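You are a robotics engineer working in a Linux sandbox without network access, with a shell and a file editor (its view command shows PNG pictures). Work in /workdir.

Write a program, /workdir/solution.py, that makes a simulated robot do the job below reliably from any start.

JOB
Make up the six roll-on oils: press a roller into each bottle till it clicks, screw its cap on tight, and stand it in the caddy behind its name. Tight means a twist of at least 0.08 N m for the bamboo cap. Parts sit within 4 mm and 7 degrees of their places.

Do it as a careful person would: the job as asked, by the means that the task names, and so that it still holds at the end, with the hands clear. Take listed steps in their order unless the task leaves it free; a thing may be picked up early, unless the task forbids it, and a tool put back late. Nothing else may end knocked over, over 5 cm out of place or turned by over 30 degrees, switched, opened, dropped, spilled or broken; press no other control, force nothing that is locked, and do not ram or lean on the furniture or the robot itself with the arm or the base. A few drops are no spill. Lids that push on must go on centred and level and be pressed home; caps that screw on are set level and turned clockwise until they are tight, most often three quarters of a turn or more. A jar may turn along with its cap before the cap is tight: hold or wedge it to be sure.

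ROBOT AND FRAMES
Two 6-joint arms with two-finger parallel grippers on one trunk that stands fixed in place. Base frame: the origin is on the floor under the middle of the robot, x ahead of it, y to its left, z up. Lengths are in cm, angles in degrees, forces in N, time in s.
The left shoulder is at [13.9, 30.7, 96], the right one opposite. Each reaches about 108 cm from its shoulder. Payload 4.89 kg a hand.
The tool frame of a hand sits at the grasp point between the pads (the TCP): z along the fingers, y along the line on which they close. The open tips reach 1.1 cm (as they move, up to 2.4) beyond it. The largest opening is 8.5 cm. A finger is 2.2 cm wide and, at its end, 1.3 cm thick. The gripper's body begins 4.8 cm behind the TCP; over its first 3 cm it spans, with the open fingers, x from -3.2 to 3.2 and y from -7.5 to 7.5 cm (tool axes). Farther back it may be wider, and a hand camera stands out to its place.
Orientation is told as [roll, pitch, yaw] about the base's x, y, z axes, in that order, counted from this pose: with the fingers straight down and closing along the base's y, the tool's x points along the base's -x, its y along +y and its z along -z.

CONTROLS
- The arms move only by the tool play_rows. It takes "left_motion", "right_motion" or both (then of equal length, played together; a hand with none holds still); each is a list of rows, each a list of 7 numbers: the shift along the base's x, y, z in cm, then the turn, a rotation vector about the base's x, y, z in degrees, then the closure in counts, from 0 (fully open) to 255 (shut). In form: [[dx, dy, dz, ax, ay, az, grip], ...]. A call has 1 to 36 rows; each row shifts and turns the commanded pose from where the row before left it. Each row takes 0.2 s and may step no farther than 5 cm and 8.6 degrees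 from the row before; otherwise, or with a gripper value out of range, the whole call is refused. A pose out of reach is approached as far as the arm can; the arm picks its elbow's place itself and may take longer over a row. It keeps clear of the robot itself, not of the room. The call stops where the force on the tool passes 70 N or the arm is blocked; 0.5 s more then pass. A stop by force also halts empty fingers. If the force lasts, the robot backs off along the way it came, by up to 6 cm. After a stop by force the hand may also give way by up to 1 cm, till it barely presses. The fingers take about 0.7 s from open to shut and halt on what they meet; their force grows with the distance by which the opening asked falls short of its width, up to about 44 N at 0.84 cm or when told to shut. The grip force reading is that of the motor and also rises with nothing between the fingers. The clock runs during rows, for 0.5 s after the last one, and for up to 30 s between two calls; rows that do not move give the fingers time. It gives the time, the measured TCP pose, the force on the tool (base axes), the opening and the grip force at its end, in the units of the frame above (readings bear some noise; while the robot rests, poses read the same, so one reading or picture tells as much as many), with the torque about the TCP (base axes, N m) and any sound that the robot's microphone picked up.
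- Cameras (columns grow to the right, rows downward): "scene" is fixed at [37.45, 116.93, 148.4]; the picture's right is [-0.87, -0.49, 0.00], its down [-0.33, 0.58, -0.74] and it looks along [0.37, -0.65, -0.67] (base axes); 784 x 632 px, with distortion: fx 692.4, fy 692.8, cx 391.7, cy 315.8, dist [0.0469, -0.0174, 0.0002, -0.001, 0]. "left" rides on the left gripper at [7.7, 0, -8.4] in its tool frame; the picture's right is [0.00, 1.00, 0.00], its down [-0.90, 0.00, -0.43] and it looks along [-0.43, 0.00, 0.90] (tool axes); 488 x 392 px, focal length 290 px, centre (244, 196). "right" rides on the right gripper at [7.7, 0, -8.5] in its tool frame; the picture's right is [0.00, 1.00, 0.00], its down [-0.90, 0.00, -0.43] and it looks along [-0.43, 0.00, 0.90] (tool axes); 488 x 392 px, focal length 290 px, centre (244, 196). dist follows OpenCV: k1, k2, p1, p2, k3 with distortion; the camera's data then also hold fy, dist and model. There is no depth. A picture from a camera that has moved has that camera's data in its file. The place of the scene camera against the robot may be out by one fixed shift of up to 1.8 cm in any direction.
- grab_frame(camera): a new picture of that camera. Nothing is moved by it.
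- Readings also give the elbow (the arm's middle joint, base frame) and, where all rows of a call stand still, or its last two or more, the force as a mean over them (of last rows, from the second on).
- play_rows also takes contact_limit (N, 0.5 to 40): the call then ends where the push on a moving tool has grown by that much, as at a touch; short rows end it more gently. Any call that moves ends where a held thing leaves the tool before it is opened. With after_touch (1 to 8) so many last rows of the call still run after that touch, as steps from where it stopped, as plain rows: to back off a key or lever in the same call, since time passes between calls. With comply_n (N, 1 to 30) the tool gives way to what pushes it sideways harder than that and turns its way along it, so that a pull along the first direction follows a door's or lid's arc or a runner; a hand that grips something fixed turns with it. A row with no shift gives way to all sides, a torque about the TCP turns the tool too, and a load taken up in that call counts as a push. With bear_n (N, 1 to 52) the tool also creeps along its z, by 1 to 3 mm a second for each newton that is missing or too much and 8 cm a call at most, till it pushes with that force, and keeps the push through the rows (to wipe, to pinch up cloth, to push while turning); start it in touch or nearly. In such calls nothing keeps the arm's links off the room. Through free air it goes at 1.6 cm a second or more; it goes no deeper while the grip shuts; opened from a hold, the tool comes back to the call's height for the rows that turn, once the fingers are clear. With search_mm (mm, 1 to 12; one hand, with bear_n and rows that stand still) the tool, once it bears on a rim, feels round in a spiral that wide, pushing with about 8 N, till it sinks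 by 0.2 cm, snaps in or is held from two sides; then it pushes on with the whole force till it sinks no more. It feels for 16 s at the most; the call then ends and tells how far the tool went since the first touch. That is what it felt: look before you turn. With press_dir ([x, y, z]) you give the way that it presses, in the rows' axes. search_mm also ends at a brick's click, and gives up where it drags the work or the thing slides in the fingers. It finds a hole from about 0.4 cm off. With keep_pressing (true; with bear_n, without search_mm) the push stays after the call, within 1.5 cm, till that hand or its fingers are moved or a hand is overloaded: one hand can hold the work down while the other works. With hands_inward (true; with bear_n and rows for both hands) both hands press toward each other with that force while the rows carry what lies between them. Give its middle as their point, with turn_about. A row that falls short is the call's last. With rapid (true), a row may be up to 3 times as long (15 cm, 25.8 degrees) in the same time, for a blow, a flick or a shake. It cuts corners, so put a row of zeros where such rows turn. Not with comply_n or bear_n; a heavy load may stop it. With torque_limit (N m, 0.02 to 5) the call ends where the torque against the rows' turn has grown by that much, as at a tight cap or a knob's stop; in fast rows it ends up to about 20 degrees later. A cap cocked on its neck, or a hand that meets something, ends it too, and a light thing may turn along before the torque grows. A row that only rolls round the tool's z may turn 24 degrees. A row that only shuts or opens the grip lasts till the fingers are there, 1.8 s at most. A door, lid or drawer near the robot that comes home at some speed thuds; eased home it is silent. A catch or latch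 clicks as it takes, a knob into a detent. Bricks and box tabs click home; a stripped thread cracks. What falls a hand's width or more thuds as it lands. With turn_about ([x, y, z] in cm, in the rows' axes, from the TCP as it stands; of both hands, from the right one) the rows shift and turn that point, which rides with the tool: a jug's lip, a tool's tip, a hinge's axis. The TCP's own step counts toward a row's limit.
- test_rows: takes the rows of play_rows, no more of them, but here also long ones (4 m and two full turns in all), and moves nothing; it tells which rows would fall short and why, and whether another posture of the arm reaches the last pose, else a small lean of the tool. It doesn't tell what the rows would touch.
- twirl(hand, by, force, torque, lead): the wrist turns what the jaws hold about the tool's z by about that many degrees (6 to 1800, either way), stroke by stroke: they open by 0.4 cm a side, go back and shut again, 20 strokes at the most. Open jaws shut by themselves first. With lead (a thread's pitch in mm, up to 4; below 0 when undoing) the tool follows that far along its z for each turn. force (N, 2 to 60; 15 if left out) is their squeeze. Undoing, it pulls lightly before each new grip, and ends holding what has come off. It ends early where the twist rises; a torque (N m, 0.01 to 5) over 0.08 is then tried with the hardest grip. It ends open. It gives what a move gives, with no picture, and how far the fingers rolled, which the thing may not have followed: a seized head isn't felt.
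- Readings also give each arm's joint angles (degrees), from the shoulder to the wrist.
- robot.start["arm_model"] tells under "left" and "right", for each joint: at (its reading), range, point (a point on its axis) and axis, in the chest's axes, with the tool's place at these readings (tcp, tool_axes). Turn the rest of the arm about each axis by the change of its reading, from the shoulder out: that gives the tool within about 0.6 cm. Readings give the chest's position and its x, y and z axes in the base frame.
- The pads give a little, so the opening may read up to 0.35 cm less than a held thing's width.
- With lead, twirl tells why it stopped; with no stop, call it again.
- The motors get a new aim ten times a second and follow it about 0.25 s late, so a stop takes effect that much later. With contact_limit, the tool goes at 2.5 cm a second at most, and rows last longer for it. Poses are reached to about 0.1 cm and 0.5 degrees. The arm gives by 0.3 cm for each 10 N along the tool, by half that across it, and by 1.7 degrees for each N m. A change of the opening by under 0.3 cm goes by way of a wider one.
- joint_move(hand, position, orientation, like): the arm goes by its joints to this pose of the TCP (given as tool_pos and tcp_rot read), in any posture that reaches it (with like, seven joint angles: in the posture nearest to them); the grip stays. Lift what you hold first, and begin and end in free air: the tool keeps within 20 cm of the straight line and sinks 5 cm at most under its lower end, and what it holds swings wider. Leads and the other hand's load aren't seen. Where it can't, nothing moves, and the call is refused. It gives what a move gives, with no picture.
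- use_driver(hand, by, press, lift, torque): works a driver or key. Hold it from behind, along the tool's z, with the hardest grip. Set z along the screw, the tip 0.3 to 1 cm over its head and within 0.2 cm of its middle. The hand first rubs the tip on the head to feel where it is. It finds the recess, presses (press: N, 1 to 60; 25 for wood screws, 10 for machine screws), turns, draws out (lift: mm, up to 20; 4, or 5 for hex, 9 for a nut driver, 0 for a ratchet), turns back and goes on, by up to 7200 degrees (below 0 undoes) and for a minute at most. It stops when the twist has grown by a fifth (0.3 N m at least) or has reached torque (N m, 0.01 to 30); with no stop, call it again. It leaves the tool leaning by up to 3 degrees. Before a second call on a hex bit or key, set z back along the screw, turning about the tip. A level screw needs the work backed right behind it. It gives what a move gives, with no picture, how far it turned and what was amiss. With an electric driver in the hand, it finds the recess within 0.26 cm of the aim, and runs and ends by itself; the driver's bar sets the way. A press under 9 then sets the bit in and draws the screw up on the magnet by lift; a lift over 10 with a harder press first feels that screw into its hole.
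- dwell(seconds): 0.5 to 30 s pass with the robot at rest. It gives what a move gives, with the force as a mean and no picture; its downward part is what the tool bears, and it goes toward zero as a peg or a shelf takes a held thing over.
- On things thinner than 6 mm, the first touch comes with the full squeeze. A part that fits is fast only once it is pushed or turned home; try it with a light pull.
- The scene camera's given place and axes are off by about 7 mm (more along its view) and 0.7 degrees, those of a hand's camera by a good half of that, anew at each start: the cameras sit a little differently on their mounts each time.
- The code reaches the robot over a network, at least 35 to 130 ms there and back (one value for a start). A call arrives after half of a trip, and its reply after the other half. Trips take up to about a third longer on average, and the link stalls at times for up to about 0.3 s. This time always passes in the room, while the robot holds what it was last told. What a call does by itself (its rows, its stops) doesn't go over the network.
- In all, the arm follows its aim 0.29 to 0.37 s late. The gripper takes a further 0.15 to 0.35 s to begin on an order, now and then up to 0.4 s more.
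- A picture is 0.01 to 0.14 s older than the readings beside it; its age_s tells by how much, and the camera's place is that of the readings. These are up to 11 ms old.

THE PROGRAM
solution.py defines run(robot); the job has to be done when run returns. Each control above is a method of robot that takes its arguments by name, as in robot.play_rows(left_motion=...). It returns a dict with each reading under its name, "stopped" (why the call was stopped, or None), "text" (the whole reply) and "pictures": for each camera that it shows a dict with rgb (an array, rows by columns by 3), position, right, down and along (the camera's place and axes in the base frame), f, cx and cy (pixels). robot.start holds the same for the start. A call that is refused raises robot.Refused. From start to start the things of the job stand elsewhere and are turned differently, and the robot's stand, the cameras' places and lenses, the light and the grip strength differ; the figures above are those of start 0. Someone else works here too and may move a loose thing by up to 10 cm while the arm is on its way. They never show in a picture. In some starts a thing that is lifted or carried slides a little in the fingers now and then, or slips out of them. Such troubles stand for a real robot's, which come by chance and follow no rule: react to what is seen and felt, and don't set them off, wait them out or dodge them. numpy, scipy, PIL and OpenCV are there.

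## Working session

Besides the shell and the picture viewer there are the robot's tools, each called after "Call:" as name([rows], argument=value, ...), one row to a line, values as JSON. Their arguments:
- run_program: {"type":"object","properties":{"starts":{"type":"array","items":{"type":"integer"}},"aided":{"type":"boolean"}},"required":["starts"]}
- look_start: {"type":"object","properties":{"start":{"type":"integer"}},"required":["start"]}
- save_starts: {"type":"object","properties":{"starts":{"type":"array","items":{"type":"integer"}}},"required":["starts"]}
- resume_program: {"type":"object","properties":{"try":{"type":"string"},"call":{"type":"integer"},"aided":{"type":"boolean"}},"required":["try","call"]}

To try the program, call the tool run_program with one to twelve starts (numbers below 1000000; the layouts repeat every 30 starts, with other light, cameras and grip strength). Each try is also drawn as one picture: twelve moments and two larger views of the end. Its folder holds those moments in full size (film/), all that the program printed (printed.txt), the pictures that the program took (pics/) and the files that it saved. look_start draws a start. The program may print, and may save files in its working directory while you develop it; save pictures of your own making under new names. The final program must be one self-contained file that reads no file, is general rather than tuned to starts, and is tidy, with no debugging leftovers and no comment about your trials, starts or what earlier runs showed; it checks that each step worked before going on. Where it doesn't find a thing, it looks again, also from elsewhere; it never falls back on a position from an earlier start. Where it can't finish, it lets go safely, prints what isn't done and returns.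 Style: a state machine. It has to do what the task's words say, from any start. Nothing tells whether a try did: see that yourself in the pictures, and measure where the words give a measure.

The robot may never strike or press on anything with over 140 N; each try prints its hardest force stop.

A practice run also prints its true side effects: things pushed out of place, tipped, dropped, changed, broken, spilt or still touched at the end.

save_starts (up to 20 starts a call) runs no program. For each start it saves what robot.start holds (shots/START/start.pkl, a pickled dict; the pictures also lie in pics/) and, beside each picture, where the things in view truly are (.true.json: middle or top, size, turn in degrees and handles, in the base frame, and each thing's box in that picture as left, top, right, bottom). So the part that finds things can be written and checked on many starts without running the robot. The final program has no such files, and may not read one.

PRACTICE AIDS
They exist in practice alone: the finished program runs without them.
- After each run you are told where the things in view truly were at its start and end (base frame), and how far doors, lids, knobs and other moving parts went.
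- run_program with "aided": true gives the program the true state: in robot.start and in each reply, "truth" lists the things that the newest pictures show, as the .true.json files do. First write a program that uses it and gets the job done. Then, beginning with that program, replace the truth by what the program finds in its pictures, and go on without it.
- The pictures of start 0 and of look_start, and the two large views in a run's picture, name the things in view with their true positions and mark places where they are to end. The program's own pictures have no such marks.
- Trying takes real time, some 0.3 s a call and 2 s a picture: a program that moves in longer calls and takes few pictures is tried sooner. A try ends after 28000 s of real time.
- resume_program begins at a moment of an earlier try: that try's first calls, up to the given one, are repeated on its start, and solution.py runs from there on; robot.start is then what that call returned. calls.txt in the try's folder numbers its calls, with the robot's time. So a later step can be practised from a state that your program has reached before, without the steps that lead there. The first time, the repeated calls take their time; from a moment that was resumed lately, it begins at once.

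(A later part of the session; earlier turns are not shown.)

Call:
run_program(starts=[30,38,19,40,41,42,43,44,45,46,47,48], aided=true)

```text
start 30: the program ran to its end; ended at 1802 s after 722 calls; force stops 0; side effects: none; picture: runs/017_start30/film.png
truly, at the start (base frame, cm): walnut oil caddy middle [91.2, 49.1, 75.6], turned -76.0 degrees; red roll-on bottle middle [77.2, 55.4, 77.7], turned -46.0 degrees; orange roll-on bottle middle [65.9, 48.5, 77.7], turned 58.0 degrees; yellow roll-on bottle middle [73.1, 47.9, 77.7], turned 28.0 degrees; green roll-on bottle middle [79.8, 41.8, 77.7], turned 107.0 degrees; blue roll-on bottle middle [66.8, 57.6, 77.7], turned -114.0 degrees; purple roll-on bottle middle [75.2, 60.9, 77.7], turned -91.0 degrees; roller insert middle [63.6, 73.8, 75.1], turned -122.0 degrees; bamboo cap middle [72.9, 29.1, 75.6], turned -96.0 degrees; roller insert middle [80.1, 60.6, 75.1], turned 129.0 degrees; bamboo cap middle [67.0, 30.8, 75.6], turned -120.0 degrees; roller insert middle [92.6, 73.6, 75.1], turned 145.0 degrees; bamboo cap middle [73.8, 13.0, 75.6], turned -70.0 degrees; roller insert middle [92.8, 77.1, 75.1], turned -95.0 degrees; bamboo cap middle [67.6, 43.1, 75.6], turned -103.0 degrees; roller insert middle [83.2, 97.0, 75.1], turned 85.0 degrees
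truly, at the end (base frame, cm): walnut oil caddy middle [91.1, 49.1, 75.6], turned -76.0 degrees; red roll-on bottle middle [89.0, 62.9, 78.7], turned -76.0 degrees; orange roll-on bottle middle [90.2, 57.5, 78.7], turned 114.0 degrees; yellow roll-on bottle middle [91.6, 52.0, 78.7], turned 87.0 degrees; green roll-on bottle middle [93.0, 46.8, 78.7], turned 114.0 degrees; blue roll-on bottle middle [94.3, 41.1, 78.7], turned 170.0 degrees; purple roll-on bottle middle [95.8, 35.8, 78.7], turned -124.0 degrees; bamboo cap middle [93.0, 46.8, 82.8], turned -6.0 degrees; bamboo cap middle [90.2, 57.5, 82.8], turned 27.0 degrees; bamboo cap middle [94.3, 41.1, 82.8], turned -41.0 degrees; bamboo cap middle [91.6, 52.0, 82.8], turned 112.0 degrees; bamboo cap middle [95.8, 35.8, 82.8], turned 0.0 degrees; bamboo cap middle [89.0, 62.9, 82.8], turned 0.0 degrees; roller holder middle [75.5, 80.5, 74.9], turned -90.0 degrees
STOW: the oil drags.
6 of 6 oils are made up and stand in the caddy.

start 38: the program ran to its end; ended at 1628 s after 634 calls; force stops 0; side effects: none; picture: runs/017_start38/film.png
truly, at the start (base frame, cm): walnut oil caddy middle [91.6, 51.0, 75.6], turned -92.0 degrees; red roll-on bottle middle [77.6, 47.9, 77.7], turned 98.0 degrees; orange roll-on bottle middle [73.5, 61.1, 77.7], turned -126.0 degrees; yellow roll-on bottle middle [74.8, 41.5, 77.7], turned -55.0 degrees; green roll-on bottle middle [63.4, 47.6, 77.7], turned -65.0 degrees; blue roll-on bottle middle [72.9, 53.0, 77.7], turned -122.0 degrees; purple roll-on bottle middle [81.3, 53.6, 77.7], turned -105.0 degrees; roller insert middle [77.0, 70.3, 75.1], turned 99.0 degrees; bamboo cap middle [64.2, 37.6, 75.6], turned -138.0 degrees; roller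 insert middle [68.5, 62.7, 75.1], turned -138.0 degrees; bamboo cap middle [63.3, 27.3, 75.6], turned -98.0 degrees; roller insert middle [80.9, 70.7, 75.1], turned -119.0 degrees; bamboo cap middle [85.8, 30.1, 75.6], turned -111.0 degrees; roller insert middle [82.2, 62.3, 75.1], turned -3.0 degrees; bamboo cap middle [82.3, 39.0, 75.6], turned 180.0 degrees; roller insert middle [62.7, 84.2, 75.1], turned 83.0 degrees
truly, at the end (base frame, cm): walnut oil caddy middle [91.5, 51.0, 75.6], turned -91.0 degrees; red roll-on bottle middle [92.9, 65.0, 78.7], turned 54.0 degrees; orange roll-on bottle middle [92.9, 59.5, 78.7], turned -93.0 degrees; yellow roll-on bottle middle [92.7, 53.8, 78.7], turned -59.0 degrees; green roll-on bottle middle [92.6, 48.2, 78.7], turned -19.0 degrees; blue roll-on bottle middle [92.5, 42.6, 78.7], turned -75.0 degrees; purple roll-on bottle middle [92.4, 37.0, 78.7], turned -121.0 degrees; bamboo cap middle [92.5, 42.6, 82.8], turned -17.0 degrees; bamboo cap middle [92.6, 48.2, 82.8], turned 47.0 degrees; bamboo cap middle [92.4, 37.0, 82.8], turned -64.0 degrees; bamboo cap middle [92.9, 65.0, 82.8], turned -73.0 degrees; bamboo cap middle [92.7, 53.8, 82.8], turned 43.0 degrees; bamboo cap middle [92.9, 59.5, 82.8], turned 29.0 degrees; tall bamboo frame middle [84.2, -18.0, 75.5], turned 180.0 degrees; roller holder middle [75.5, 80.5, 74.9], turned -90.0 degrees
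6 of 6 oils are made up and stand in the caddy.

start 19: the program ran to its end; ended at 1832 s after 737 calls; force stops 0; side effects: none; picture: runs/017_start19/film.png
truly, at the start (base frame, cm): walnut oil caddy middle [90.0, 52.3, 75.6], turned -90.0 degrees; red roll-on bottle middle [77.2, 53.0, 77.7], turned -32.0 degrees; orange roll-on bottle middle [71.8, 58.2, 77.7], turned -157.0 degrees; yellow roll-on bottle middle [73.1, 48.1, 77.7], turned -84.0 degrees; green roll-on bottle middle [71.3, 39.8, 77.7], turned -87.0 degrees; blue roll-on bottle middle [65.6, 45.5, 77.7], turned -111.0 degrees; purple roll-on bottle middle [78.7, 62.1, 77.7], turned -88.0 degrees; roller insert middle [96.5, 74.6, 75.1], turned 142.0 degrees; bamboo cap middle [83.6, 25.2, 75.6], turned -121.0 degrees; roller insert middle [76.7, 58.1, 75.1], turned -21.0 degrees; bamboo cap middle [73.1, 26.5, 75.6], turned -69.0 degrees; roller insert middle [81.9, 56.7, 75.1], turned 164.0 degrees; bamboo cap middle [83.8, 9.9, 75.6], turned -100.0 degrees; roller insert middle [76.2, 66.6, 75.1], turned -19.0 degrees; bamboo cap middle [76.4, 42.0, 75.6], turned -124.0 degrees; roller insert middle [97.7, 65.5, 75.1], turned 152.0 degrees
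truly, at the end (base frame, cm): walnut oil caddy middle [90.0, 52.3, 75.6], turned -90.0 degrees; red roll-on bottle middle [91.2, 66.3, 78.7], turned -25.0 degrees; orange roll-on bottle middle [91.2, 60.6, 78.7], turned -130.0 degrees; yellow roll-on bottle middle [91.3, 55.1, 78.7], turned -83.0 degrees; green roll-on bottle middle [91.2, 49.5, 78.7], turned -43.0 degrees; blue roll-on bottle middle [91.1, 43.8, 78.7], turned -132.0 degrees; purple roll-on bottle middle [91.2, 38.3, 78.7], turned -125.0 degrees; bamboo cap middle [91.2, 66.3, 82.8], turned 22.0 degrees; bamboo cap middle [91.3, 55.1, 82.8], turned 52.0 degrees; bamboo cap middle [91.1, 43.8, 82.8], turned 45.0 degrees; bamboo cap middle [91.2, 38.3, 82.8], turned -36.0 degrees; bamboo cap middle [91.2, 60.6, 82.8], turned 32.0 degrees; bamboo cap middle [91.2, 49.5, 82.8], turned 50.0 degrees; roller holder middle [75.5, 80.5, 74.9], turned -90.0 degrees
PRESS_ROLLER: the roller is no longer in the fingers.
6 of 6 oils are made up and stand in the caddy.

start 40: the program ran to its end; ended at 1532 s after 606 calls; force stops 0; side effects: none; picture: runs/017_start40/film.png
truly, at the start (base frame, cm): walnut oil caddy middle [94.1, 53.4, 75.6], turned -90.0 degrees; red roll-on bottle middle [84.1, 60.8, 77.7], turned -54.0 degrees; orange roll-on bottle middle [67.7, 65.3, 77.7], turned -129.0 degrees; yellow roll-on bottle middle [74.8, 48.9, 77.7], turned -58.0 degrees; green roll-on bottle middle [66.0, 46.4, 77.7], turned 121.0 degrees; blue roll-on bottle middle [68.7, 52.8, 77.7], turned 49.0 degrees; purple roll-on bottle middle [76.2, 59.3, 77.7], turned -90.0 degrees; roller insert middle [86.2, 47.6, 75.1], turned 154.0 degrees; bamboo cap middle [75.7, 42.8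, 75.6], turned -102.0 degrees; roller insert middle [65.1, 59.4, 75.1], turned -172.0 degrees; bamboo cap middle [65.0, 23.9, 75.6], turned -104.0 degrees; roller insert middle [67.8, 72.0, 75.1], turned -158.0 degrees; bamboo cap middle [80.0, 11.5, 75.6], turned -100.0 degrees; roller insert middle [77.8, 68.7, 75.1], turned -165.0 degrees; bamboo cap middle [72.2, 37.7, 75.6], turned 101.0 degrees; roller insert middle [76.5, 92.7, 75.1], turned -45.0 degrees
truly, at the end (base frame, cm): walnut oil caddy middle [94.1, 53.4, 75.6], turned -90.0 degrees; red roll-on bottle middle [95.3, 67.4, 78.7], turned -52.0 degrees; orange roll-on bottle middle [95.3, 61.9, 78.7], turned -85.0 degrees; yellow roll-on bottle middle [95.2, 56.2, 78.7], turned -60.0 degrees; green roll-on bottle middle [95.2, 50.7, 78.7], turned -180.0 degrees; blue roll-on bottle middle [95.2, 45.1, 78.7], turned 95.0 degrees; purple roll-on bottle middle [95.2, 39.4, 78.7], turned -106.0 degrees; bamboo cap middle [95.2, 39.4, 82.8], turned -73.0 degrees; bamboo cap middle [95.2, 50.7, 82.8], turned 47.0 degrees; bamboo cap middle [95.3, 61.9, 82.8], turned 68.0 degrees; bamboo cap middle [95.2, 45.1, 82.8], turned -140.0 degrees; bamboo cap middle [95.2, 56.2, 82.8], turned -10.0 degrees; bamboo cap middle [95.3, 67.4, 82.8], turned -30.0 degrees; clay saucer middle [67.0, -26.0, 74.6], turned -90.0 degrees; tall bamboo frame middle [84.2, -18.0, 75.5], turned 180.0 degrees; roller holder middle [75.5, 80.5, 74.9], turned -90.0 degrees
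6 of 6 oils are made up and stand in the caddy.

start 41: the program ran to its end; ended at 1586 s after 667 calls; force stops 0; side effects: none; picture: runs/017_start41/film.png
truly, at the start (base frame, cm): walnut oil caddy middle [94.4, 50.4, 75.6], turned -88.0 degrees; red roll-on bottle middle [81.1, 55.8, 77.7], turned -62.0 degrees; orange roll-on bottle middle [70.0, 62.8, 77.7], turned -150.0 degrees; yellow roll-on bottle middle [76.1, 44.6, 77.7], turned 170.0 degrees; green roll-on bottle middle [68.9, 41.0, 77.7], turned -51.0 degrees; blue roll-on bottle middle [74.7, 49.9, 77.7], turned -118.0 degrees; purple roll-on bottle middle [76.5, 63.2, 77.7], turned -77.0 degrees; roller insert middle [80.6, 68.5, 75.1], turned 41.0 degrees; bamboo cap middle [83.9, 35.5, 75.6], turned -91.0 degrees; roller insert middle [66.8, 52.8, 75.1], turned -42.0 degrees; bamboo cap middle [72.5, 30.5, 75.6], turned -66.0 degrees; roller insert middle [64.6, 96.0, 75.1], turned -107.0 degrees; bamboo cap middle [85.9, 10.1, 75.6], turned 10.0 degrees; roller insert middle [70.2, 67.8, 75.1], turned -14.0 degrees; bamboo cap middle [91.2, 27.4, 75.6], turned -68.0 degrees; roller insert middle [81.1, 92.5, 75.1], turned -108.0 degrees
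truly, at the end (base frame, cm): walnut oil caddy middle [94.4, 50.4, 75.6], turned -88.0 degrees; red roll-on bottle middle [95.2, 64.4, 78.7], turned -63.0 degrees; orange roll-on bottle middle [95.4, 58.9, 78.7], turned -105.0 degrees; yellow roll-on bottle middle [95.6, 53.3, 78.7], turned 124.0 degrees; green roll-on bottle middle [95.6, 47.7, 78.7], turned 10.0 degrees; blue roll-on bottle middle [95.9, 42.0, 78.7], turned -178.0 degrees; purple roll-on bottle middle [96.1, 36.4, 78.7], turned -106.0 degrees; bamboo cap middle [96.1, 36.4, 82.8], turned -16.0 degrees; bamboo cap middle [95.4, 58.9, 82.8], turned 84.0 degrees; bamboo cap middle [95.6, 47.7, 82.8], turned 174.0 degrees; bamboo cap middle [95.2, 64.4, 82.8], turned 68.0 degrees; bamboo cap middle [95.9, 42.0, 82.8], turned -51.0 degrees; bamboo cap middle [95.6, 53.3, 82.8], turned 70.0 degrees; roller holder middle [75.5, 80.5, 74.9], turned -90.0 degrees
6 of 6 oils are made up and stand in the caddy.

start 42: the program ran to its end; ended at 1883 s after 825 calls; force stops 0; side effects: none; picture: runs/017_start42/film.png
truly, at the start (base frame, cm): walnut oil caddy middle [90.5, 48.4, 75.6], turned -93.0 degrees; red roll-on bottle middle [81.0, 51.1, 77.7], turned -53.0 degrees; orange roll-on bottle middle [64.6, 50.2, 77.7], turned -81.0 degrees; yellow roll-on bottle middle [79.9, 42.5, 77.7], turned -90.0 degrees; green roll-on bottle middle [69.4, 43.7, 77.7], turned -52.0 degrees; blue roll-on bottle middle [75.3, 55.9, 77.7], turned -75.0 degrees; purple roll-on bottle middle [81.3, 60.1, 77.7], turned 22.0 degrees; roller insert middle [90.8, 71.0, 75.1], turned 118.0 degrees; bamboo cap middle [64.3, 36.3, 75.6], turned -85.0 degrees; roller insert middle [64.7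, 55.9, 75.1], turned 20.0 degrees; bamboo cap middle [85.0, 22.5, 75.6], turned -61.0 degrees; roller insert middle [91.8, 97.5, 75.1], turned -133.0 degrees; bamboo cap middle [69.5, 21.5, 75.6], turned 61.0 degrees; roller insert middle [70.8, 58.1, 75.1], turned -82.0 degrees; bamboo cap middle [81.3, 31.7, 75.6], turned -99.0 degrees; roller insert middle [68.1, 69.2, 75.1], turned 97.0 degrees
truly, at the end (base frame, cm): walnut oil caddy middle [90.5, 48.4, 75.6], turned -93.0 degrees; red roll-on bottle middle [92.6, 62.3, 78.7], turned -66.0 degrees; orange roll-on bottle middle [92.2, 56.7, 78.7], turned -104.0 degrees; yellow roll-on bottle middle [92.0, 51.1, 78.7], turned -88.0 degrees; green roll-on bottle middle [91.6, 45.5, 78.7], turned 3.0 degrees; blue roll-on bottle middle [91.3, 39.9, 78.7], turned -31.0 degrees; purple roll-on bottle middle [91.0, 34.3, 78.7], turned -14.0 degrees; bamboo cap middle [92.2, 56.7, 82.8], turned 67.0 degrees; bamboo cap middle [91.0, 34.3, 82.8], turned 7.0 degrees; bamboo cap middle [91.6, 45.5, 82.8], turned -150.0 degrees; bamboo cap middle [92.6, 62.3, 82.8], turned -20.0 degrees; bamboo cap middle [92.0, 51.1, 82.8], turned -14.0 degrees; bamboo cap middle [91.3, 39.9, 82.8], turned -34.0 degrees; roller holder middle [75.5, 80.5, 74.9], turned -90.0 degrees
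SCREW_CAP: the cap didn't take its thread.
6 of 6 oils are made up and stand in the caddy.

start 43: the program ran to its end; ended at 1560 s after 652 calls; force stops 0; side effects: none; picture: runs/017_start43/film.png
truly, at the start (base frame, cm): walnut oil caddy middle [91.1, 56.7, 75.6], turned -89.0 degrees; red roll-on bottle middle [82.7, 53.7, 77.7], turned -64.0 degrees; orange roll-on bottle middle [75.6, 67.6, 77.7], turned -77.0 degrees; yellow roll-on bottle middle [75.4, 46.4, 77.7], turned -5.0 degrees; green roll-on bottle middle [71.1, 41.9, 77.7], turned -94.0 degrees; blue roll-on bottle middle [75.9, 55.5, 77.7], turned -62.0 degrees; purple roll-on bottle middle [81.2, 65.1, 77.7], turned -45.0 degrees; roller insert middle [68.8, 69.3, 75.1], turned 46.0 degrees; bamboo cap middle [65.2, 40.8, 75.6], turned -59.0 degrees; roller insert middle [84.4, 78.9, 75.1], turned -41.0 degrees; bamboo cap middle [68.9, 35.2, 75.6], turned -94.0 degrees; roller insert middle [66.8, 94.6, 75.1], turned -30.0 degrees; bamboo cap middle [83.1, 17.1, 75.6], turned -180.0 degrees; roller insert middle [83.9, 75.0, 75.1], turned -78.0 degrees; bamboo cap middle [85.9, 29.6, 75.6], turned -53.0 degrees; roller insert middle [64.6, 82.7, 75.1], turned -51.0 degrees
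truly, at the end (base frame, cm): walnut oil caddy middle [91.2, 56.7, 75.6], turned -89.0 degrees; red roll-on bottle middle [92.1, 70.8, 78.7], turned -48.0 degrees; orange roll-on bottle middle [92.2, 65.1, 78.7], turned -42.0 degrees; yellow roll-on bottle middle [92.4, 59.5, 78.7], turned 37.0 degrees; green roll-on bottle middle [92.5, 54.0, 78.7], turned -52.0 degrees; blue roll-on bottle middle [92.7, 48.3, 78.7], turned -20.0 degrees; purple roll-on bottle middle [92.8, 42.7, 78.7], turned -44.0 degrees; bamboo cap middle [92.5, 54.0, 82.9], turned 60.0 degrees; bamboo cap middle [92.7, 48.3, 82.8], turned 9.0 degrees; bamboo cap middle [92.4, 59.5, 82.8], turned -19.0 degrees; bamboo cap middle [92.1, 70.8, 82.8], turned 7.0 degrees; bamboo cap middle [92.8, 42.7, 82.8], turned 14.0 degrees; bamboo cap middle [92.2, 65.1, 82.8], turned 81.0 degrees; roller holder middle [75.5, 80.5, 74.9], turned -90.0 degrees
6 of 6 oils are made up and stand in the caddy.

start 44: the program ran to its end; ended at 1708 s after 681 calls; force stops 0; side effects: none; picture: runs/017_start44/film.png
truly, at the start (base frame, cm): walnut oil caddy middle [89.6, 49.8, 75.6], turned -83.0 degrees; red roll-on bottle middle [75.4, 51.1, 77.7], turned -93.0 degrees; orange roll-on bottle middle [71.0, 63.2, 77.7], turned 135.0 degrees; yellow roll-on bottle middle [74.1, 41.0, 77.7], turned -4.0 degrees; green roll-on bottle middle [68.2, 45.6, 77.7], turned -105.0 degrees; blue roll-on bottle middle [80.3, 45.6, 77.7], turned -89.0 degrees; purple roll-on bottle middle [74.8, 58.3, 77.7], turned -171.0 degrees; roller insert middle [94.2, 71.3, 75.1], turned -67.0 degrees; bamboo cap middle [68.6, 37.4, 75.6], turned -90.0 degrees; roller insert middle [66.2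, 59.6, 75.1], turned -19.0 degrees; bamboo cap middle [68.6, 27.3, 75.6], turned -89.0 degrees; roller insert middle [63.3, 78.6, 75.1], turned -7.0 degrees; bamboo cap middle [83.7, 10.8, 75.6], turned -79.0 degrees; roller insert middle [70.5, 57.7, 75.1], turned 29.0 degrees; bamboo cap middle [75.2, 31.9, 75.6], turned -90.0 degrees; roller insert middle [83.0, 82.7, 75.1], turned -88.0 degrees
truly, at the end (base frame, cm): walnut oil caddy middle [89.5, 49.9, 75.6], turned -83.0 degrees; red roll-on bottle middle [89.1, 64.0, 78.7], turned -76.0 degrees; orange roll-on bottle middle [89.6, 58.4, 78.7], turned -180.0 degrees; yellow roll-on bottle middle [90.3, 52.9, 78.7], turned -2.0 degrees; green roll-on bottle middle [90.9, 47.2, 78.7], turned -51.0 degrees; blue roll-on bottle middle [91.7, 41.7, 78.7], turned -72.0 degrees; purple roll-on bottle middle [92.4, 36.1, 78.7], turned -148.0 degrees; bamboo cap middle [89.6, 58.4, 82.8], turned 31.0 degrees; bamboo cap middle [90.9, 47.2, 82.8], turned -80.0 degrees; bamboo cap middle [91.7, 41.7, 82.8], turned 58.0 degrees; bamboo cap middle [89.1, 64.0, 82.8], turned -14.0 degrees; bamboo cap middle [92.4, 36.1, 82.8], turned 56.0 degrees; bamboo cap middle [90.3, 52.9, 82.8], turned 92.0 degrees; roller holder middle [75.5, 80.5, 74.9], turned -90.0 degrees
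PRESS_ROLLER: the left fingers didn't close on a roller.
6 of 6 oils are made up and stand in the caddy.

start 45: the program ran to its end; ended at 1594 s after 641 calls; force stops 0; side effects: none; picture: runs/017_start45/film.png
truly, at the start (base frame, cm): walnut oil caddy middle [93.1, 48.5, 75.6], turned -108.0 degrees; red roll-on bottle middle [80.7, 54.0, 77.7], turned -61.0 degrees; orange roll-on bottle middle [69.0, 62.3, 77.7], turned -121.0 degrees; yellow roll-on bottle middle [76.6, 38.3, 77.7], turned -30.0 degrees; green roll-on bottle middle [68.9, 37.6, 77.7], turned 31.0 degrees; blue roll-on bottle middle [65.4, 47.3, 77.7], turned -97.0 degrees; purple roll-on bottle middle [77.0, 61.3, 77.7], turned -93.0 degrees; roller insert middle [83.9, 72.7, 75.1], turned 173.0 degrees; bamboo cap middle [70.6, 32.1, 75.6], turned -116.0 degrees; roller insert middle [90.0, 83.2, 75.1], turned -177.0 degrees; bamboo cap middle [67.3, 20.2, 75.6], turned -163.0 degrees; roller insert middle [62.8, 71.6, 75.1], turned -123.0 degrees; bamboo cap middle [63.4, 29.5, 75.6], turned -61.0 degrees; roller insert middle [80.3, 66.6, 75.1], turned -94.0 degrees; bamboo cap middle [79.6, 32.3, 75.6], turned -61.0 degrees; roller insert middle [65.2, 67.5, 75.1], turned 116.0 degrees
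truly, at the end (base frame, cm): walnut oil caddy middle [93.1, 48.5, 75.6], turned -107.0 degrees; red roll-on bottle middle [98.4, 61.6, 78.7], turned -45.0 degrees; orange roll-on bottle middle [96.8, 56.2, 78.7], turned -90.0 degrees; yellow roll-on bottle middle [95.1, 50.9, 78.7], turned -41.0 degrees; green roll-on bottle middle [93.4, 45.6, 78.7], turned 101.0 degrees; blue roll-on bottle middle [91.7, 40.3, 78.7], turned -68.0 degrees; purple roll-on bottle middle [90.1, 34.9, 78.7], turned -123.0 degrees; bamboo cap middle [93.4, 45.6, 82.8], turned 0.0 degrees; bamboo cap middle [91.7, 40.3, 82.9], turned -56.0 degrees; bamboo cap middle [96.8, 56.2, 82.8], turned 78.0 degrees; bamboo cap middle [95.1, 50.9, 82.8], turned 14.0 degrees; bamboo cap middle [98.4, 61.6, 82.8], turned -84.0 degrees; bamboo cap middle [90.1, 34.9, 82.8], turned -31.0 degrees; roller holder middle [75.5, 80.5, 74.9], turned -90.0 degrees; tall bamboo frame middle [84.2, -18.0, 75.5], turned 180.0 degrees
6 of 6 oils are made up and stand in the caddy.

start 46: the program ran to its end; ended at 1782 s after 723 calls; force stops 0; side effects: none; picture: runs/017_start46/film.png
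truly, at the start (base frame, cm): walnut oil caddy middle [90.1, 48.6, 75.6], turned -88.0 degrees; red roll-on bottle middle [78.0, 55.9, 77.7], turned 140.0 degrees; orange roll-on bottle middle [78.6, 67.4, 77.7], turned -118.0 degrees; yellow roll-on bottle middle [80.5, 41.4, 77.7], turned 107.0 degrees; green roll-on bottle middle [74.8, 45.2, 77.7], turned 167.0 degrees; blue roll-on bottle middle [67.7, 45.6, 77.7], turned -114.0 degrees; purple roll-on bottle middle [77.8, 60.5, 77.7], turned -90.0 degrees; roller insert middle [82.0, 50.6, 75.1], turned 23.0 degrees; bamboo cap middle [73.2, 31.3, 75.6], turned -82.0 degrees; roller insert middle [98.0, 70.4, 75.1], turned 20.0 degrees; bamboo cap middle [84.0, 16.1, 75.6], turned -101.0 degrees; roller insert middle [71.2, 97.4, 75.1], turned 144.0 degrees; bamboo cap middle [81.9, 9.1, 75.6], turned -18.0 degrees; roller insert middle [84.1, 80.2, 75.1], turned 1.0 degrees; bamboo cap middle [89.3, 23.6, 75.6], turned -123.0 degrees; roller insert middle [82.4, 56.6, 75.1], turned -84.0 degrees
truly, at the end (base frame, cm): walnut oil caddy middle [90.1, 48.6, 75.6], turned -88.0 degrees; red roll-on bottle middle [90.8, 62.7, 78.7], turned -161.0 degrees; orange roll-on bottle middle [90.9, 57.0, 78.7], turned -73.0 degrees; yellow roll-on bottle middle [91.3, 51.4, 78.7], turned 49.0 degrees; green roll-on bottle middle [91.5, 45.8, 78.7], turned -151.0 degrees; blue roll-on bottle middle [91.7, 40.2, 78.7], turned -53.0 degrees; purple roll-on bottle middle [92.0, 34.6, 78.7], turned -167.0 degrees; bamboo cap middle [92.0, 34.6, 82.8], turned -7.0 degrees; bamboo cap middle [90.8, 62.7, 82.8], turned 64.0 degrees; bamboo cap middle [91.7, 40.2, 82.8], turned 147.0 degrees; bamboo cap middle [91.3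, 51.4, 82.8], turned -30.0 degrees; bamboo cap middle [90.9, 57.0, 82.8], turned 58.0 degrees; bamboo cap middle [91.5, 45.8, 82.8], turned 31.0 degrees; roller holder middle [75.5, 80.5, 74.9], turned -90.0 degrees
SEAT_CAP: the left fingers didn't close on a cap.
STOW: the bottle drags.
6 of 6 oils are made up and stand in the caddy.

start 47: the program ran to its end; ended at 1564 s after 628 calls; force stops 0; side effects: none; picture: runs/017_start47/film.png
truly, at the start (base frame, cm): walnut oil caddy middle [89.7, 48.0, 75.6], turned -89.0 degrees; red roll-on bottle middle [74.5, 47.9, 77.7], turned -85.0 degrees; orange roll-on bottle middle [80.7, 68.9, 77.7], turned -150.0 degrees; yellow roll-on bottle middle [79.5, 47.4, 77.7], turned -27.0 degrees; green roll-on bottle middle [69.8, 35.2, 77.7], turned -88.0 degrees; blue roll-on bottle middle [68.1, 50.9, 77.7], turned 159.0 degrees; purple roll-on bottle middle [74.1, 63.9, 77.7], turned 126.0 degrees; roller insert middle [73.8, 69.2, 75.1], turned -142.0 degrees; bamboo cap middle [74.9, 36.9, 75.6], turned -84.0 degrees; roller insert middle [75.9, 57.8, 75.1], turned 41.0 degrees; bamboo cap middle [66.0, 23.8, 75.6], turned -116.0 degrees; roller insert middle [64.7, 62.0, 75.1], turned 123.0 degrees; bamboo cap middle [71.3, 14.0, 75.6], turned -68.0 degrees; roller insert middle [100.5, 61.5, 75.1], turned 166.0 degrees; bamboo cap middle [81.9, 36.3, 75.6], turned 87.0 degrees; roller insert middle [65.6, 75.7, 75.1], turned -76.0 degrees
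truly, at the end (base frame, cm): walnut oil caddy middle [89.6, 48.0, 75.6], turned -89.0 degrees; red roll-on bottle middle [90.7, 62.1, 78.7], turned -42.0 degrees; orange roll-on bottle middle [90.8, 56.4, 78.7], turned -166.0 degrees; yellow roll-on bottle middle [90.8, 50.8, 78.7], turned 20.0 degrees; green roll-on bottle middle [90.9, 45.2, 78.7], turned -27.0 degrees; blue roll-on bottle middle [90.8, 39.6, 78.7], turned -156.0 degrees; purple roll-on bottle middle [91.1, 33.9, 78.7], turned 97.0 degrees; bamboo cap middle [90.7, 62.1, 82.8], turned 49.0 degrees; bamboo cap middle [90.8, 39.6, 82.8], turned 21.0 degrees; bamboo cap middle [90.9, 45.2, 82.8], turned -156.0 degrees; bamboo cap middle [90.8, 56.4, 82.8], turned 175.0 degrees; bamboo cap middle [90.8, 50.8, 82.8], turned 43.0 degrees; bamboo cap middle [91.1, 33.9, 82.8], turned -113.0 degrees; clay saucer middle [67.0, -26.0, 74.6], turned -90.0 degrees; tall bamboo frame middle [84.2, -18.0, 75.5], turned 180.0 degrees; roller holder middle [75.5, 80.5, 74.9], turned -90.0 degrees
6 of 6 oils are made up and stand in the caddy.

start 48: the program ran to its end; ended at 1583 s after 635 calls; force stops 0; side effects: none; picture: runs/017_start48/film.png
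truly, at the start (base frame, cm): walnut oil caddy middle [88.7, 50.6, 75.6], turned -89.0 degrees; red roll-on bottle middle [76.8, 52.3, 77.7], turned -38.0 degrees; orange roll-on bottle middle [69.2, 67.3, 77.7], turned -74.0 degrees; yellow roll-on bottle middle [78.5, 45.9, 77.7], turned -168.0 degrees; green roll-on bottle middle [71.6, 47.5, 77.7], turned 136.0 degrees; blue roll-on bottle middle [65.8, 48.0, 77.7], turned -103.0 degrees; purple roll-on bottle middle [72.9, 57.4, 77.7], turned -68.0 degrees; roller insert middle [93.4, 73.7, 75.1], turned -27.0 degrees; bamboo cap middle [66.9, 30.8, 75.6], turned -24.0 degrees; roller insert middle [83.5, 78.4, 75.1], turned -178.0 degrees; bamboo cap middle [72.2, 24.2, 75.6], turned -103.0 degrees; roller insert middle [98.2, 59.2, 75.1], turned 32.0 degrees; bamboo cap middle [77.3, 12.1, 75.6], turned -123.0 degrees; roller insert middle [74.5, 66.4, 75.1], turned -176.0 degrees; bamboo cap middle [69.2, 41.6, 75.6], turned -127.0 degrees; roller insert middle [87.0, 77.0, 75.1], turned 152.0 degrees
truly, at the end (base frame, cm): walnut oil caddy middle [88.7, 50.6, 75.6], turned -89.0 degrees; red roll-on bottle middle [89.6, 64.6, 78.7], turned -8.0 degrees; orange roll-on bottle middle [89.7, 59.1, 78.7], turned -43.0 degrees; yellow roll-on bottle middle [89.8, 53.5, 78.7], turned -132.0 degrees; green roll-on bottle middle [89.9, 47.8, 78.7], turned -178.0 degrees; blue roll-on bottle middle [90.1, 42.3, 78.7], turned -48.0 degrees; purple roll-on bottle middle [90.1, 36.7, 78.7], turned -100.0 degrees; bamboo cap middle [89.7, 59.1, 82.8], turned 113.0 degrees; bamboo cap middle [90.1, 36.7, 82.8], turned -31.0 degrees; bamboo cap middle [90.1, 42.3, 82.8], turned 38.0 degrees; bamboo cap middle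 [89.9, 47.8, 82.8], turned 24.0 degrees; bamboo cap middle [89.8, 53.5, 82.8], turned -4.0 degrees; bamboo cap middle [89.6, 64.6, 82.8], turned -2.0 degrees; roller holder middle [75.5, 80.5, 74.9], turned -90.0 degrees
6 of 6 oils are made up and stand in the caddy.
```

```bash
cd /workdir; cat sh.sh; for s in 30 46; do echo "--- $s"; grep -n -B12 -A14 'MISHAP stow' runs/017_start$s/log.txt | cut -c1-230; done
```

```text
#!/bin/bash
sed -E 's/stopped in row/sir/; s/the force on the tool changed by as much as was asked.*/FORCE/; s/; the commanded pose is now the measured one//; s/array//g; s/np.float64//g' | cut -c1-${1:-200}
--- 30
635-screw 743.504 0.41 0.592
636-== stow call 602 orange ('cap', '', array([67.  , 30.8 , 75.52]))
637-  #603 t1511.9 r 1r [63.05, 19.43, 77.31] [-1.0, 81.7, -151.1] F [-0.7, -0.7, -0.9] Tz 0.03 w 4.59 0.0  
638-  #604 t1514.3 r 8r [54.47, 14.21, 78.68] [-1.0, 81.7, -151.1] F [0.5, 0.7, -0.1] Tz -0.02 w 4.59 0.0  
639-  #605 t1517.4 l 11r [64.02, 19.91, 88.98] [0.2, -0.1, -59.8] F [0.2, 0.0, -0.3] Tz 0.02 w 3.59 0.1  
640-  #606 t1519.0 l 1r [64.02, 19.91, 88.98] [0.2, -0.1, -59.7] F [-0.1, 0.1, 0.4] Tz 0.03 w 3.89 0.0  
641-  #607 t1523.6 l 19r [63.98, 20.07, 81.01] [0.2, 0.0, -60.1] F [-0.7, -0.4, 0.1] Tz 0.02 w 3.89 0.1 {'contact_limit': 4} 
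642-  #608 t1524.8 l 2r [63.88, 20.04, 80.98] [0.2, 0.0, -60.1] F [0.5, -0.3, -0.4] Tz 0.03 w 3.89 0.0  
643-  #609 t1526.0 l 2r [64.03, 19.99, 80.91] [0.2, 0.0, -60.1] F [-0.5, 0.0, 0.3] Tz 0.0 w 3.89 0.0  
644-  #610 t1527.2 l 2r [64.03, 20.01, 81.0] [0.2, 0.0, -60.1] F [0.3, 0.6, 0.3] Tz -0.01 w 3.89 0.1  
645-  #611 t1528.5 l 1r [64.02, 20.0, 81.01] [0.1, 0.0, -60.1] F [-0.6, 0.0, 0.5] Tz 0.02 w 2.58 44.6  
646-  #612 t1533.7 l 21r [71.65, 17.99, 81.94] [0.1, 0.0, -60.1] F [-0.7, 0.3, 0.4] Tz 0.02 w 2.58 44.9 {'contact_limit': 3} ["stopped in row 21 (left hand): the force on the tool changed by as much as was asked; the commanded pos
647:!! MISHAP stow Mishap('the oil drags')
648-== recover call 612 None ('cap', '', array([67.  , 30.8 , 75.52]))
649-  #613 t1546.7 l 10r [72.14, 17.98, 83.32] [0.2, 0.0, -15.0] F [-0.6, 0.8, -0.2] Tz -0.03 w 2.58 45.1  
650-  #614 t1548.3 l 4r [72.0, 18.0, 83.55] [-0.2, 0.3, -14.8] F [0.4, -0.6, -1.0] Tz -0.01 w 2.58 44.4  
651-  #615 t1549.7 l 3r [71.99, 17.99, 83.48] [-0.1, -0.4, -15.3] F [-0.8, -0.4, -1.6] Tz -0.03 w 2.58 45.0 {'contact_limit': 4} 
652-  #616 t1552.9 l 26r [71.93, 18.03, 81.93] [-0.1, -0.4, -15.3] F [0.3, 0.4, -1.4] Tz -0.03 w 2.58 44.6 {'contact_limit': 3} ["stopped in row 13 (left hand): the force on the tool changed by as much as was asked; the commanded 
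653-FEEL oil 0.92 xy [-0.09  0.04] lean 0 click True
654-  #617 t1554.3 l 1r [71.93, 18.03, 81.93] [-0.1, -0.4, -15.3] F [-0.3, 1.2, 0.1] Tz -0.02 w 3.42 0.0  
655-  #618 t1555.7 l 1r [71.93, 18.03, 81.93] [-0.1, -0.4, -15.3] F [-0.4, -0.4, 0.6] Tz 0.0 w 4.03 0.1  
656-  #619 t1557.9 l 7r [71.98, 18.12, 91.89] [-0.1, -0.4, -15.3] F [-0.1, -0.4, -0.5] Tz 0.0 w 4.03 0.1  
657-== survey call 619 None None
658-  #620 t1560.3 l 8r [66.05, 7.67, 94.22] [0.1, 0.1, 0.2] F [-0.2, 0.3, 0.8] Tz 0.0 w 4.03 0.1  
659-  #621 t1561.9 l 1r [66.05, 7.68, 94.23] [0.1, 0.1, 0.2] F [0.2, 0.4, -1.3] Tz 0.0 w 8.52 0.0  
660-  #623 t1564.8 l 10r [65.71, 26.42, 94.64] [0.1, 0.1, 0.2] F [0.0, 0.1, -0.6] Tz 0.01 w 8.52 0.1  
661-  #625 t1567.7 l 10r [65.84, 43.7, 94.24] [-0.2, 0.0, -0.2] F [-1.2, 0.0, -0.7] Tz -0.03 w 8.52 0.1  
--- 46
156-  #167 t409.6 l 14r [63.96, 26.03, 84.01] [0.0, -0.4, 13.8] F [0.0, -0.3, 0.3] Tz -0.08 w 2.55 19.4 {'bear_n': 4, 'torque_limit': 0.13} ['stopped in row 8 (left hand): the torque grew by the amount asked; the commanded pose is
157-  #168 t412.9 l 13r [64.0, 26.01, 83.99] [-0.1, -0.5, -9.1] F [0.3, -0.7, 0.2] Tz 0.3 w 2.58 20.1  
158-  #169 t414.2 l 1r [64.0, 26.01, 84.0] [-0.1, -0.5, -9.6] F [-0.1, 0.3, -0.2] Tz -0.01 w 3.6 0.2  
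159-screw 743.907 0.3 0.592
160-== stow call 169 yellow ('cap', '', array([82.8 , 29.28, 75.53]))
161-  #170 t415.8 r 1r [62.93, 25.43, 77.31] [0.2, 82.0, -150.1] F [-0.4, 0.4, -0.2] Tz -0.03 w 4.59 0.0  
162-  #171 t417.9 r 7r [54.36, 20.55, 78.75] [0.3, 82.0, -150.1] F [-0.1, -0.8, 1.0] Tz -0.01 w 4.59 0.1  
163-  #172 t420.9 l 11r [63.94, 26.08, 86.82] [0.1, 0.0, -60.2] F [-0.6, 0.0, -0.5] Tz -0.01 w 3.6 0.1  
164-  #173 t422.4 l 1r [63.94, 26.08, 86.82] [0.1, 0.0, -60.1] F [0.0, 0.4, 0.5] Tz 0.02 w 3.9 0.1  
165-  #174 t426.5 l 17r [63.9, 26.07, 79.75] [0.1, 0.0, -60.1] F [0.7, 0.0, 0.2] Tz -0.01 w 3.9 0.1 {'contact_limit': 4} 
166-  #175 t427.8 l 1r [63.9, 26.07, 79.74] [0.1, 0.0, -60.2] F [1.0, 1.0, 0.2] Tz 0.0 w 2.58 35.1  
167-  #176 t432.7 l 22r [71.19, 24.08, 80.8] [0.1, 0.0, -60.2] F [0.5, -0.1, -0.2] Tz -0.02 w 2.56 34.7 {'contact_limit': 3} ["stopped in row 21 (left hand): the force on the tool changed by as much as was asked; the commanded pos
168:!! MISHAP stow Mishap('the bottle drags')
169-== recover call 176 None ('cap', '', array([82.8 , 29.28, 75.53]))
170-  #177 t439.7 l 12r [77.88, 23.94, 86.45] [0.1, 0.2, -0.3] F [0.0, -0.4, -0.8] Tz -0.03 w 2.56 34.8  
171-  #178 t442.6 l 11r [78.04, 24.1, 82.16] [-0.4, 0.0, 0.2] F [1.2, 0.5, -0.6] Tz -0.01 w 2.56 34.7 {'contact_limit': 4} 
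172-  #179 t443.7 l 2r [77.88, 24.05, 82.29] [-0.4, 0.0, 0.2] F [-0.3, 0.2, -1.6] Tz 0.02 w 2.56 35.1  
173-  #180 t446.9 l 26r [77.9, 24.04, 80.79] [-0.3, 0.0, 0.2] F [0.2, 0.2, -1.2] Tz -0.01 w 2.56 34.8 {'contact_limit': 3} ["stopped in row 13 (left hand): the force on the tool changed by as much as was asked; the commanded pose 
174-FEEL bottle 1.05 xy [-0.03  0.04] lean 0 click True
175-  #181 t448.2 l 1r [77.9, 24.04, 80.8] [-0.4, 0.0, 0.2] F [0.6, -1.3, -0.4] Tz 0.0 w 3.43 0.1  
176-  #182 t449.5 l 1r [77.89, 24.04, 80.79] [-0.4, 0.0, 0.2] F [0.3, 1.2, 0.2] Tz -0.01 w 4.04 0.0  
177-  #183 t451.6 l 7r [77.98, 24.07, 91.95] [-0.4, 0.0, 0.2] F [-0.2, -0.7, 0.5] Tz -0.02 w 4.04 0.1  
178-== survey call 183 None None
179-  #184 t454.5 l 11r [65.8, 7.97, 94.39] [0.2, -0.1, 0.2] F [0.3, -0.2, 0.0] Tz 0.01 w 4.04 0.0  
180-  #185 t456.4 l 1r [65.8, 7.97, 94.39] [0.2, -0.1, 0.2] F [0.1, 0.2, -0.2] Tz -0.01 w 8.54 0.1  
181-  #187 t459.2 l 10r [66.01, 26.01, 94.46] [0.0, -0.1, -0.3] F [-0.2, 0.2, -0.4] Tz -0.03 w 8.54 0.1  
182-  #189 t462.0 l 10r [65.91, 43.98, 94.42] [0.1, 0.0, 0.1] F [-0.4, 0.7, 0.0] Tz 0.01 w 8.54 0.1  
```

```bash
cd /workdir; for s in 42; do echo "--- $s"; grep -n -B48 -A6 'MISHAP screw' runs/017_start$s/log.txt | cut -c1-260; done
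```

```text
--- 42
659-  #627 t1446.3 l 14r [64.08, 24.09, 84.28] [0.1, -0.4, -152.0] F [-0.9, -0.6, 3.3] Tz -0.01 w 2.56 21.2 {'bear_n': 4, 'torque_limit': 0.13} 
660-  #628 t1448.0 l 1r [64.04, 24.09, 84.15] [0.1, -0.4, -152.0] F [-0.6, 0.5, -0.4] Tz 0.02 w 3.6 0.0  
661-  #629 t1451.5 l 14r [64.01, 24.08, 84.17] [0.0, -0.4, 143.1] F [-0.1, 0.8, 0.1] Tz 0.03 w 3.6 0.1  
662-  #630 t1452.5 l 2r [64.0, 24.08, 84.25] [0.0, -0.4, 143.0] F [0.8, 0.3, -0.4] Tz 0.03 w 3.6 0.0  
663-  #631 t1453.8 l 1r [64.0, 24.06, 84.25] [0.0, -0.4, 143.0] F [0.4, -1.1, -0.4] Tz -0.03 w 2.52 15.1  
664-  #632 t1455.3 l 1r [63.99, 24.06, 84.25] [0.0, -0.4, 143.0] F [0.1, -0.3, -0.6] Tz 0.01 w 2.52 21.1  
665-  #633 t1458.9 l 14r [64.02, 24.06, 84.01] [-0.1, -0.5, -152.2] F [0.0, -0.4, 3.1] Tz -0.02 w 2.52 21.6 {'bear_n': 4, 'torque_limit': 0.13} 
666-  #634 t1460.6 l 1r [64.02, 24.05, 83.91] [-0.1, -0.5, -151.8] F [0.7, -0.2, -0.5] Tz -0.03 w 3.66 0.1  
667-  #635 t1464.3 l 14r [63.98, 24.0, 83.8] [-0.1, -0.2, 143.3] F [0.4, 0.5, -0.5] Tz 0.01 w 3.66 0.0  
668-  #636 t1465.3 l 2r [64.07, 24.09, 84.0] [-0.1, -0.2, 143.3] F [-0.1, 0.4, 0.5] Tz -0.01 w 3.66 0.2  
669-  #637 t1466.6 l 1r [64.07, 24.07, 84.0] [-0.1, -0.2, 143.3] F [-0.3, 0.2, 0.3] Tz -0.02 w 2.55 17.0  
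670-  #638 t1468.1 l 1r [64.07, 24.07, 84.0] [-0.1, -0.2, 143.3] F [-0.2, 0.1, -0.3] Tz -0.01 w 2.55 21.9  
671-  #639 t1470.3 l 14r [64.03, 24.09, 83.88] [-0.2, -0.4, 15.0] F [2.3, 0.6, 0.0] Tz -0.12 w 2.6 21.5 {'bear_n': 4, 'torque_limit': 0.13} ['stopped in row 8 (left hand): the torque grew by the amount asked; the commanded pose is now the measured one']
672-  #640 t1473.5 l 13r [64.05, 24.03, 83.9] [-0.2, -0.2, -9.4] F [-0.1, 0.1, 0.5] Tz 0.12 w 2.55 21.7  
673-  #641 t1475.4 l 1r [64.05, 24.03, 83.9] [-0.2, -0.2, -9.9] F [0.5, 0.0, -0.7] Tz -0.02 w 3.58 0.0  
674-  #642 t1477.5 l 7r [64.02, 24.11, 83.89] [-0.2, -0.3, 142.6] F [1.1, 0.4, -0.7] Tz -0.03 w 3.58 0.0  
675-  #643 t1478.6 l 2r [63.98, 24.02, 83.96] [-0.2, -0.3, 142.4] F [-0.2, 0.6, -0.6] Tz 0.03 w 3.58 0.0  
676-  #644 t1480.0 l 1r [63.98, 24.03, 83.97] [-0.2, -0.3, 142.4] F [0.1, -0.6, 0.1] Tz 0.03 w 2.56 17.1  
677-  #645 t1481.5 l 1r [63.98, 24.03, 83.97] [-0.2, -0.3, 142.4] F [-0.5, 0.1, 0.0] Tz -0.02 w 2.56 21.3  
678-  #646 t1482.5 l 14r [64.02, 24.01, 83.87] [-0.2, -0.3, 129.7] F [0.9, 0.0, -0.4] Tz -0.04 w 2.56 21.7 {'bear_n': 4, 'torque_limit': 0.13} ['stopped in row 3 (left hand): the torque grew by the amount asked; the commanded pose is now the measured one']
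679-  #647 t1486.7 l 13r [64.02, 24.02, 83.9] [-0.1, -0.2, 105.3] F [-0.6, 0.7, -0.8] Tz 0.13 w 2.52 21.0  
680-  #648 t1488.8 l 1r [64.01, 24.04, 83.99] [-0.1, -0.2, 105.3] F [0.8, 1.1, -0.2] Tz -0.01 w 3.65 0.1  
681-  #649 t1489.9 l 2r [63.96, 24.07, 83.89] [-0.1, -0.2, 142.8] F [-0.1, 0.5, -0.2] Tz 0.0 w 3.65 0.0  
682-  #650 t1491.2 l 1r [63.96, 24.07, 83.88] [-0.1, -0.2, 142.7] F [0.4, 0.2, 0.7] Tz -0.02 w 2.57 17.4  
683-  #651 t1492.7 l 1r [63.96, 24.06, 83.89] [-0.1, -0.2, 142.7] F [0.0, 0.1, 0.4] Tz -0.01 w 2.57 20.9  
684-  #652 t1493.7 l 14r [63.94, 24.09, 83.78] [-0.1, -0.2, 129.6] F [-0.6, -0.1, 0.4] Tz -0.09 w 2.57 21.4 {'bear_n': 4, 'torque_limit': 0.13} ['stopped in row 3 (left hand): the torque grew by the amount asked; the commanded pose is now the measured one']
685-  #653 t1497.0 l 13r [64.06, 24.06, 83.79] [0.0, -0.4, 105.0] F [-1.0, 1.3, 0.4] Tz 0.11 w 2.5 20.9  
686-  #654 t1498.4 l 1r [64.06, 24.06, 83.79] [-0.1, -0.4, 104.5] F [1.1, 1.3, -0.1] Tz 0.03 w 3.63 0.0  
687-  #655 t1499.5 l 2r [63.98, 24.08, 83.8] [0.0, -0.3, 142.6] F [0.5, 0.4, -0.1] Tz -0.01 w 3.63 0.1  
688-  #656 t1500.6 l 2r [64.07, 24.05, 83.93] [-0.1, -0.4, 142.4] F [0.0, 0.0, -0.1] Tz 0.03 w 3.63 0.0  
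689-  #657 t1502.5 l 1r [64.05, 24.04, 83.93] [0.0, -0.3, 142.4] F [0.1, -0.8, 0.2] Tz 0.01 w 2.57 16.8  
690-  #658 t1503.9 l 1r [64.05, 24.03, 83.93] [0.0, -0.3, 142.4] F [0.1, 0.1, 0.2] Tz -0.01 w 2.57 21.2  
691-  #659 t1505.0 l 14r [64.07, 24.02, 83.89] [0.0, -0.4, 130.0] F [0.6, 0.0, -0.2] Tz -0.07 w 2.61 21.9 {'bear_n': 4, 'torque_limit': 0.13} ['stopped in row 3 (left hand): the torque grew by the amount asked; the commanded pose is now the measured one']
692-  #660 t1509.1 l 13r [64.03, 24.1, 83.9] [0.0, -0.3, 105.5] F [0.6, 0.2, -0.7] Tz 0.08 w 2.51 20.2  
693-  #661 t1511.2 l 1r [63.98, 24.05, 84.01] [0.0, -0.3, 105.5] F [1.3, 0.1, 0.5] Tz -0.02 w 3.63 0.2  
694-  #662 t1512.3 l 2r [64.01, 24.07, 83.91] [0.0, -0.3, 142.9] F [-0.7, 0.3, 0.8] Tz -0.01 w 3.63 0.1  
695-screw 855.496 0.08 0.662
696-  #663 t1515.8 l 14r [64.06, 24.1, 83.92] [-0.1, -0.4, -152.5] F [0.0, -0.1, 0.4] Tz 0.0 w 3.63 0.1  
697-  #664 t1517.1 l 1r [64.07, 24.05, 83.94] [0.0, -0.4, -152.1] F [0.3, -2.2, 0.6] Tz -0.02 w 2.58 21.1  
698-  #665 t1520.7 l 14r [64.06, 24.01, 84.2] [0.2, -0.3, 142.9] F [1.3, -1.7, 2.8] Tz -0.05 w 2.58 21.7 {'bear_n': 2} 
699-  #666 t1522.0 l 1r [64.01, 24.06, 84.05] [0.1, -0.4, 143.0] F [-0.1, -0.2, -0.1] Tz 0.0 w 3.61 0.1  
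700-  #667 t1525.4 l 14r [63.98, 24.04, 84.06] [-0.1, -0.5, -152.5] F [-0.5, -0.3, -0.2] Tz -0.02 w 3.61 0.1  
701-  #668 t1526.7 l 1r [63.99, 24.01, 84.08] [0.0, -0.5, -152.5] F [1.5, -1.6, -0.1] Tz -0.02 w 2.6 21.5  
702-  #669 t1530.3 l 14r [64.01, 24.07, 84.32] [0.1, -0.3, 142.4] F [0.4, -1.6, 4.0] Tz -0.01 w 2.6 22.2 {'bear_n': 2} 
703-  #670 t1532.0 l 1r [64.02, 24.05, 84.32] [0.1, -0.3, 142.5] F [0.7, 0.8, -0.8] Tz 0.01 w 3.61 0.2  
704-  #671 t1535.5 l 14r [63.93, 24.03, 84.15] [-0.1, -0.4, -152.0] F [-0.4, -0.4, 0.5] Tz -0.03 w 3.61 0.0  
705-  #672 t1536.8 l 1r [63.94, 23.99, 84.17] [0.0, -0.4, -151.9] F [1.5, -2.1, 0.7] Tz -0.02 w 2.6 21.5  
706-  #673 t1540.4 l 14r [63.97, 24.04, 84.29] [0.0, -0.4, 143.1] F [0.6, 1.0, 1.0] Tz -0.01 w 2.6 21.5 {'bear_n': 2} 
707:!! MISHAP screw_cap Mishap("the cap didn't take its thread")
708-== recover call 673 orange ('cap', '', array([64.32, 36.27, 75.51]))
709-  #674 t1552.2 l 23r [73.91, 30.13, 85.9] [0.1, -0.2, 0.2] F [-0.3, 0.7, 0.0] Tz -0.02 w 2.6 21.8  
710-  #675 t1555.9 l 15r [74.14, 29.94, 80.02] [-0.2, -0.5, -0.3] F [0.0, 0.1, 0.0] Tz 0.01 w 2.6 21.6 {'contact_limit': 4} 
711-  #676 t1557.0 l 2r [73.97, 30.06, 79.91] [-0.2, -0.5, -0.3] F [0.3, 0.2, 0.0] Tz 0.02 w 2.6 22.2  
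712-  #677 t1561.4 l 26r [74.1, 29.98, 77.4] [-0.2, -0.5, -0.3] F [-0.1, -0.7, 0.4] Tz 0.0 w 2.6 22.2 {'contact_limit': 3} ["stopped in row 19 (left hand): the force on the tool changed by as much as was asked; the commanded pose now lies on the row's line, as
713-FEEL cap 0.01 xy [ 0.07 -0.02] lean 0 click True
```

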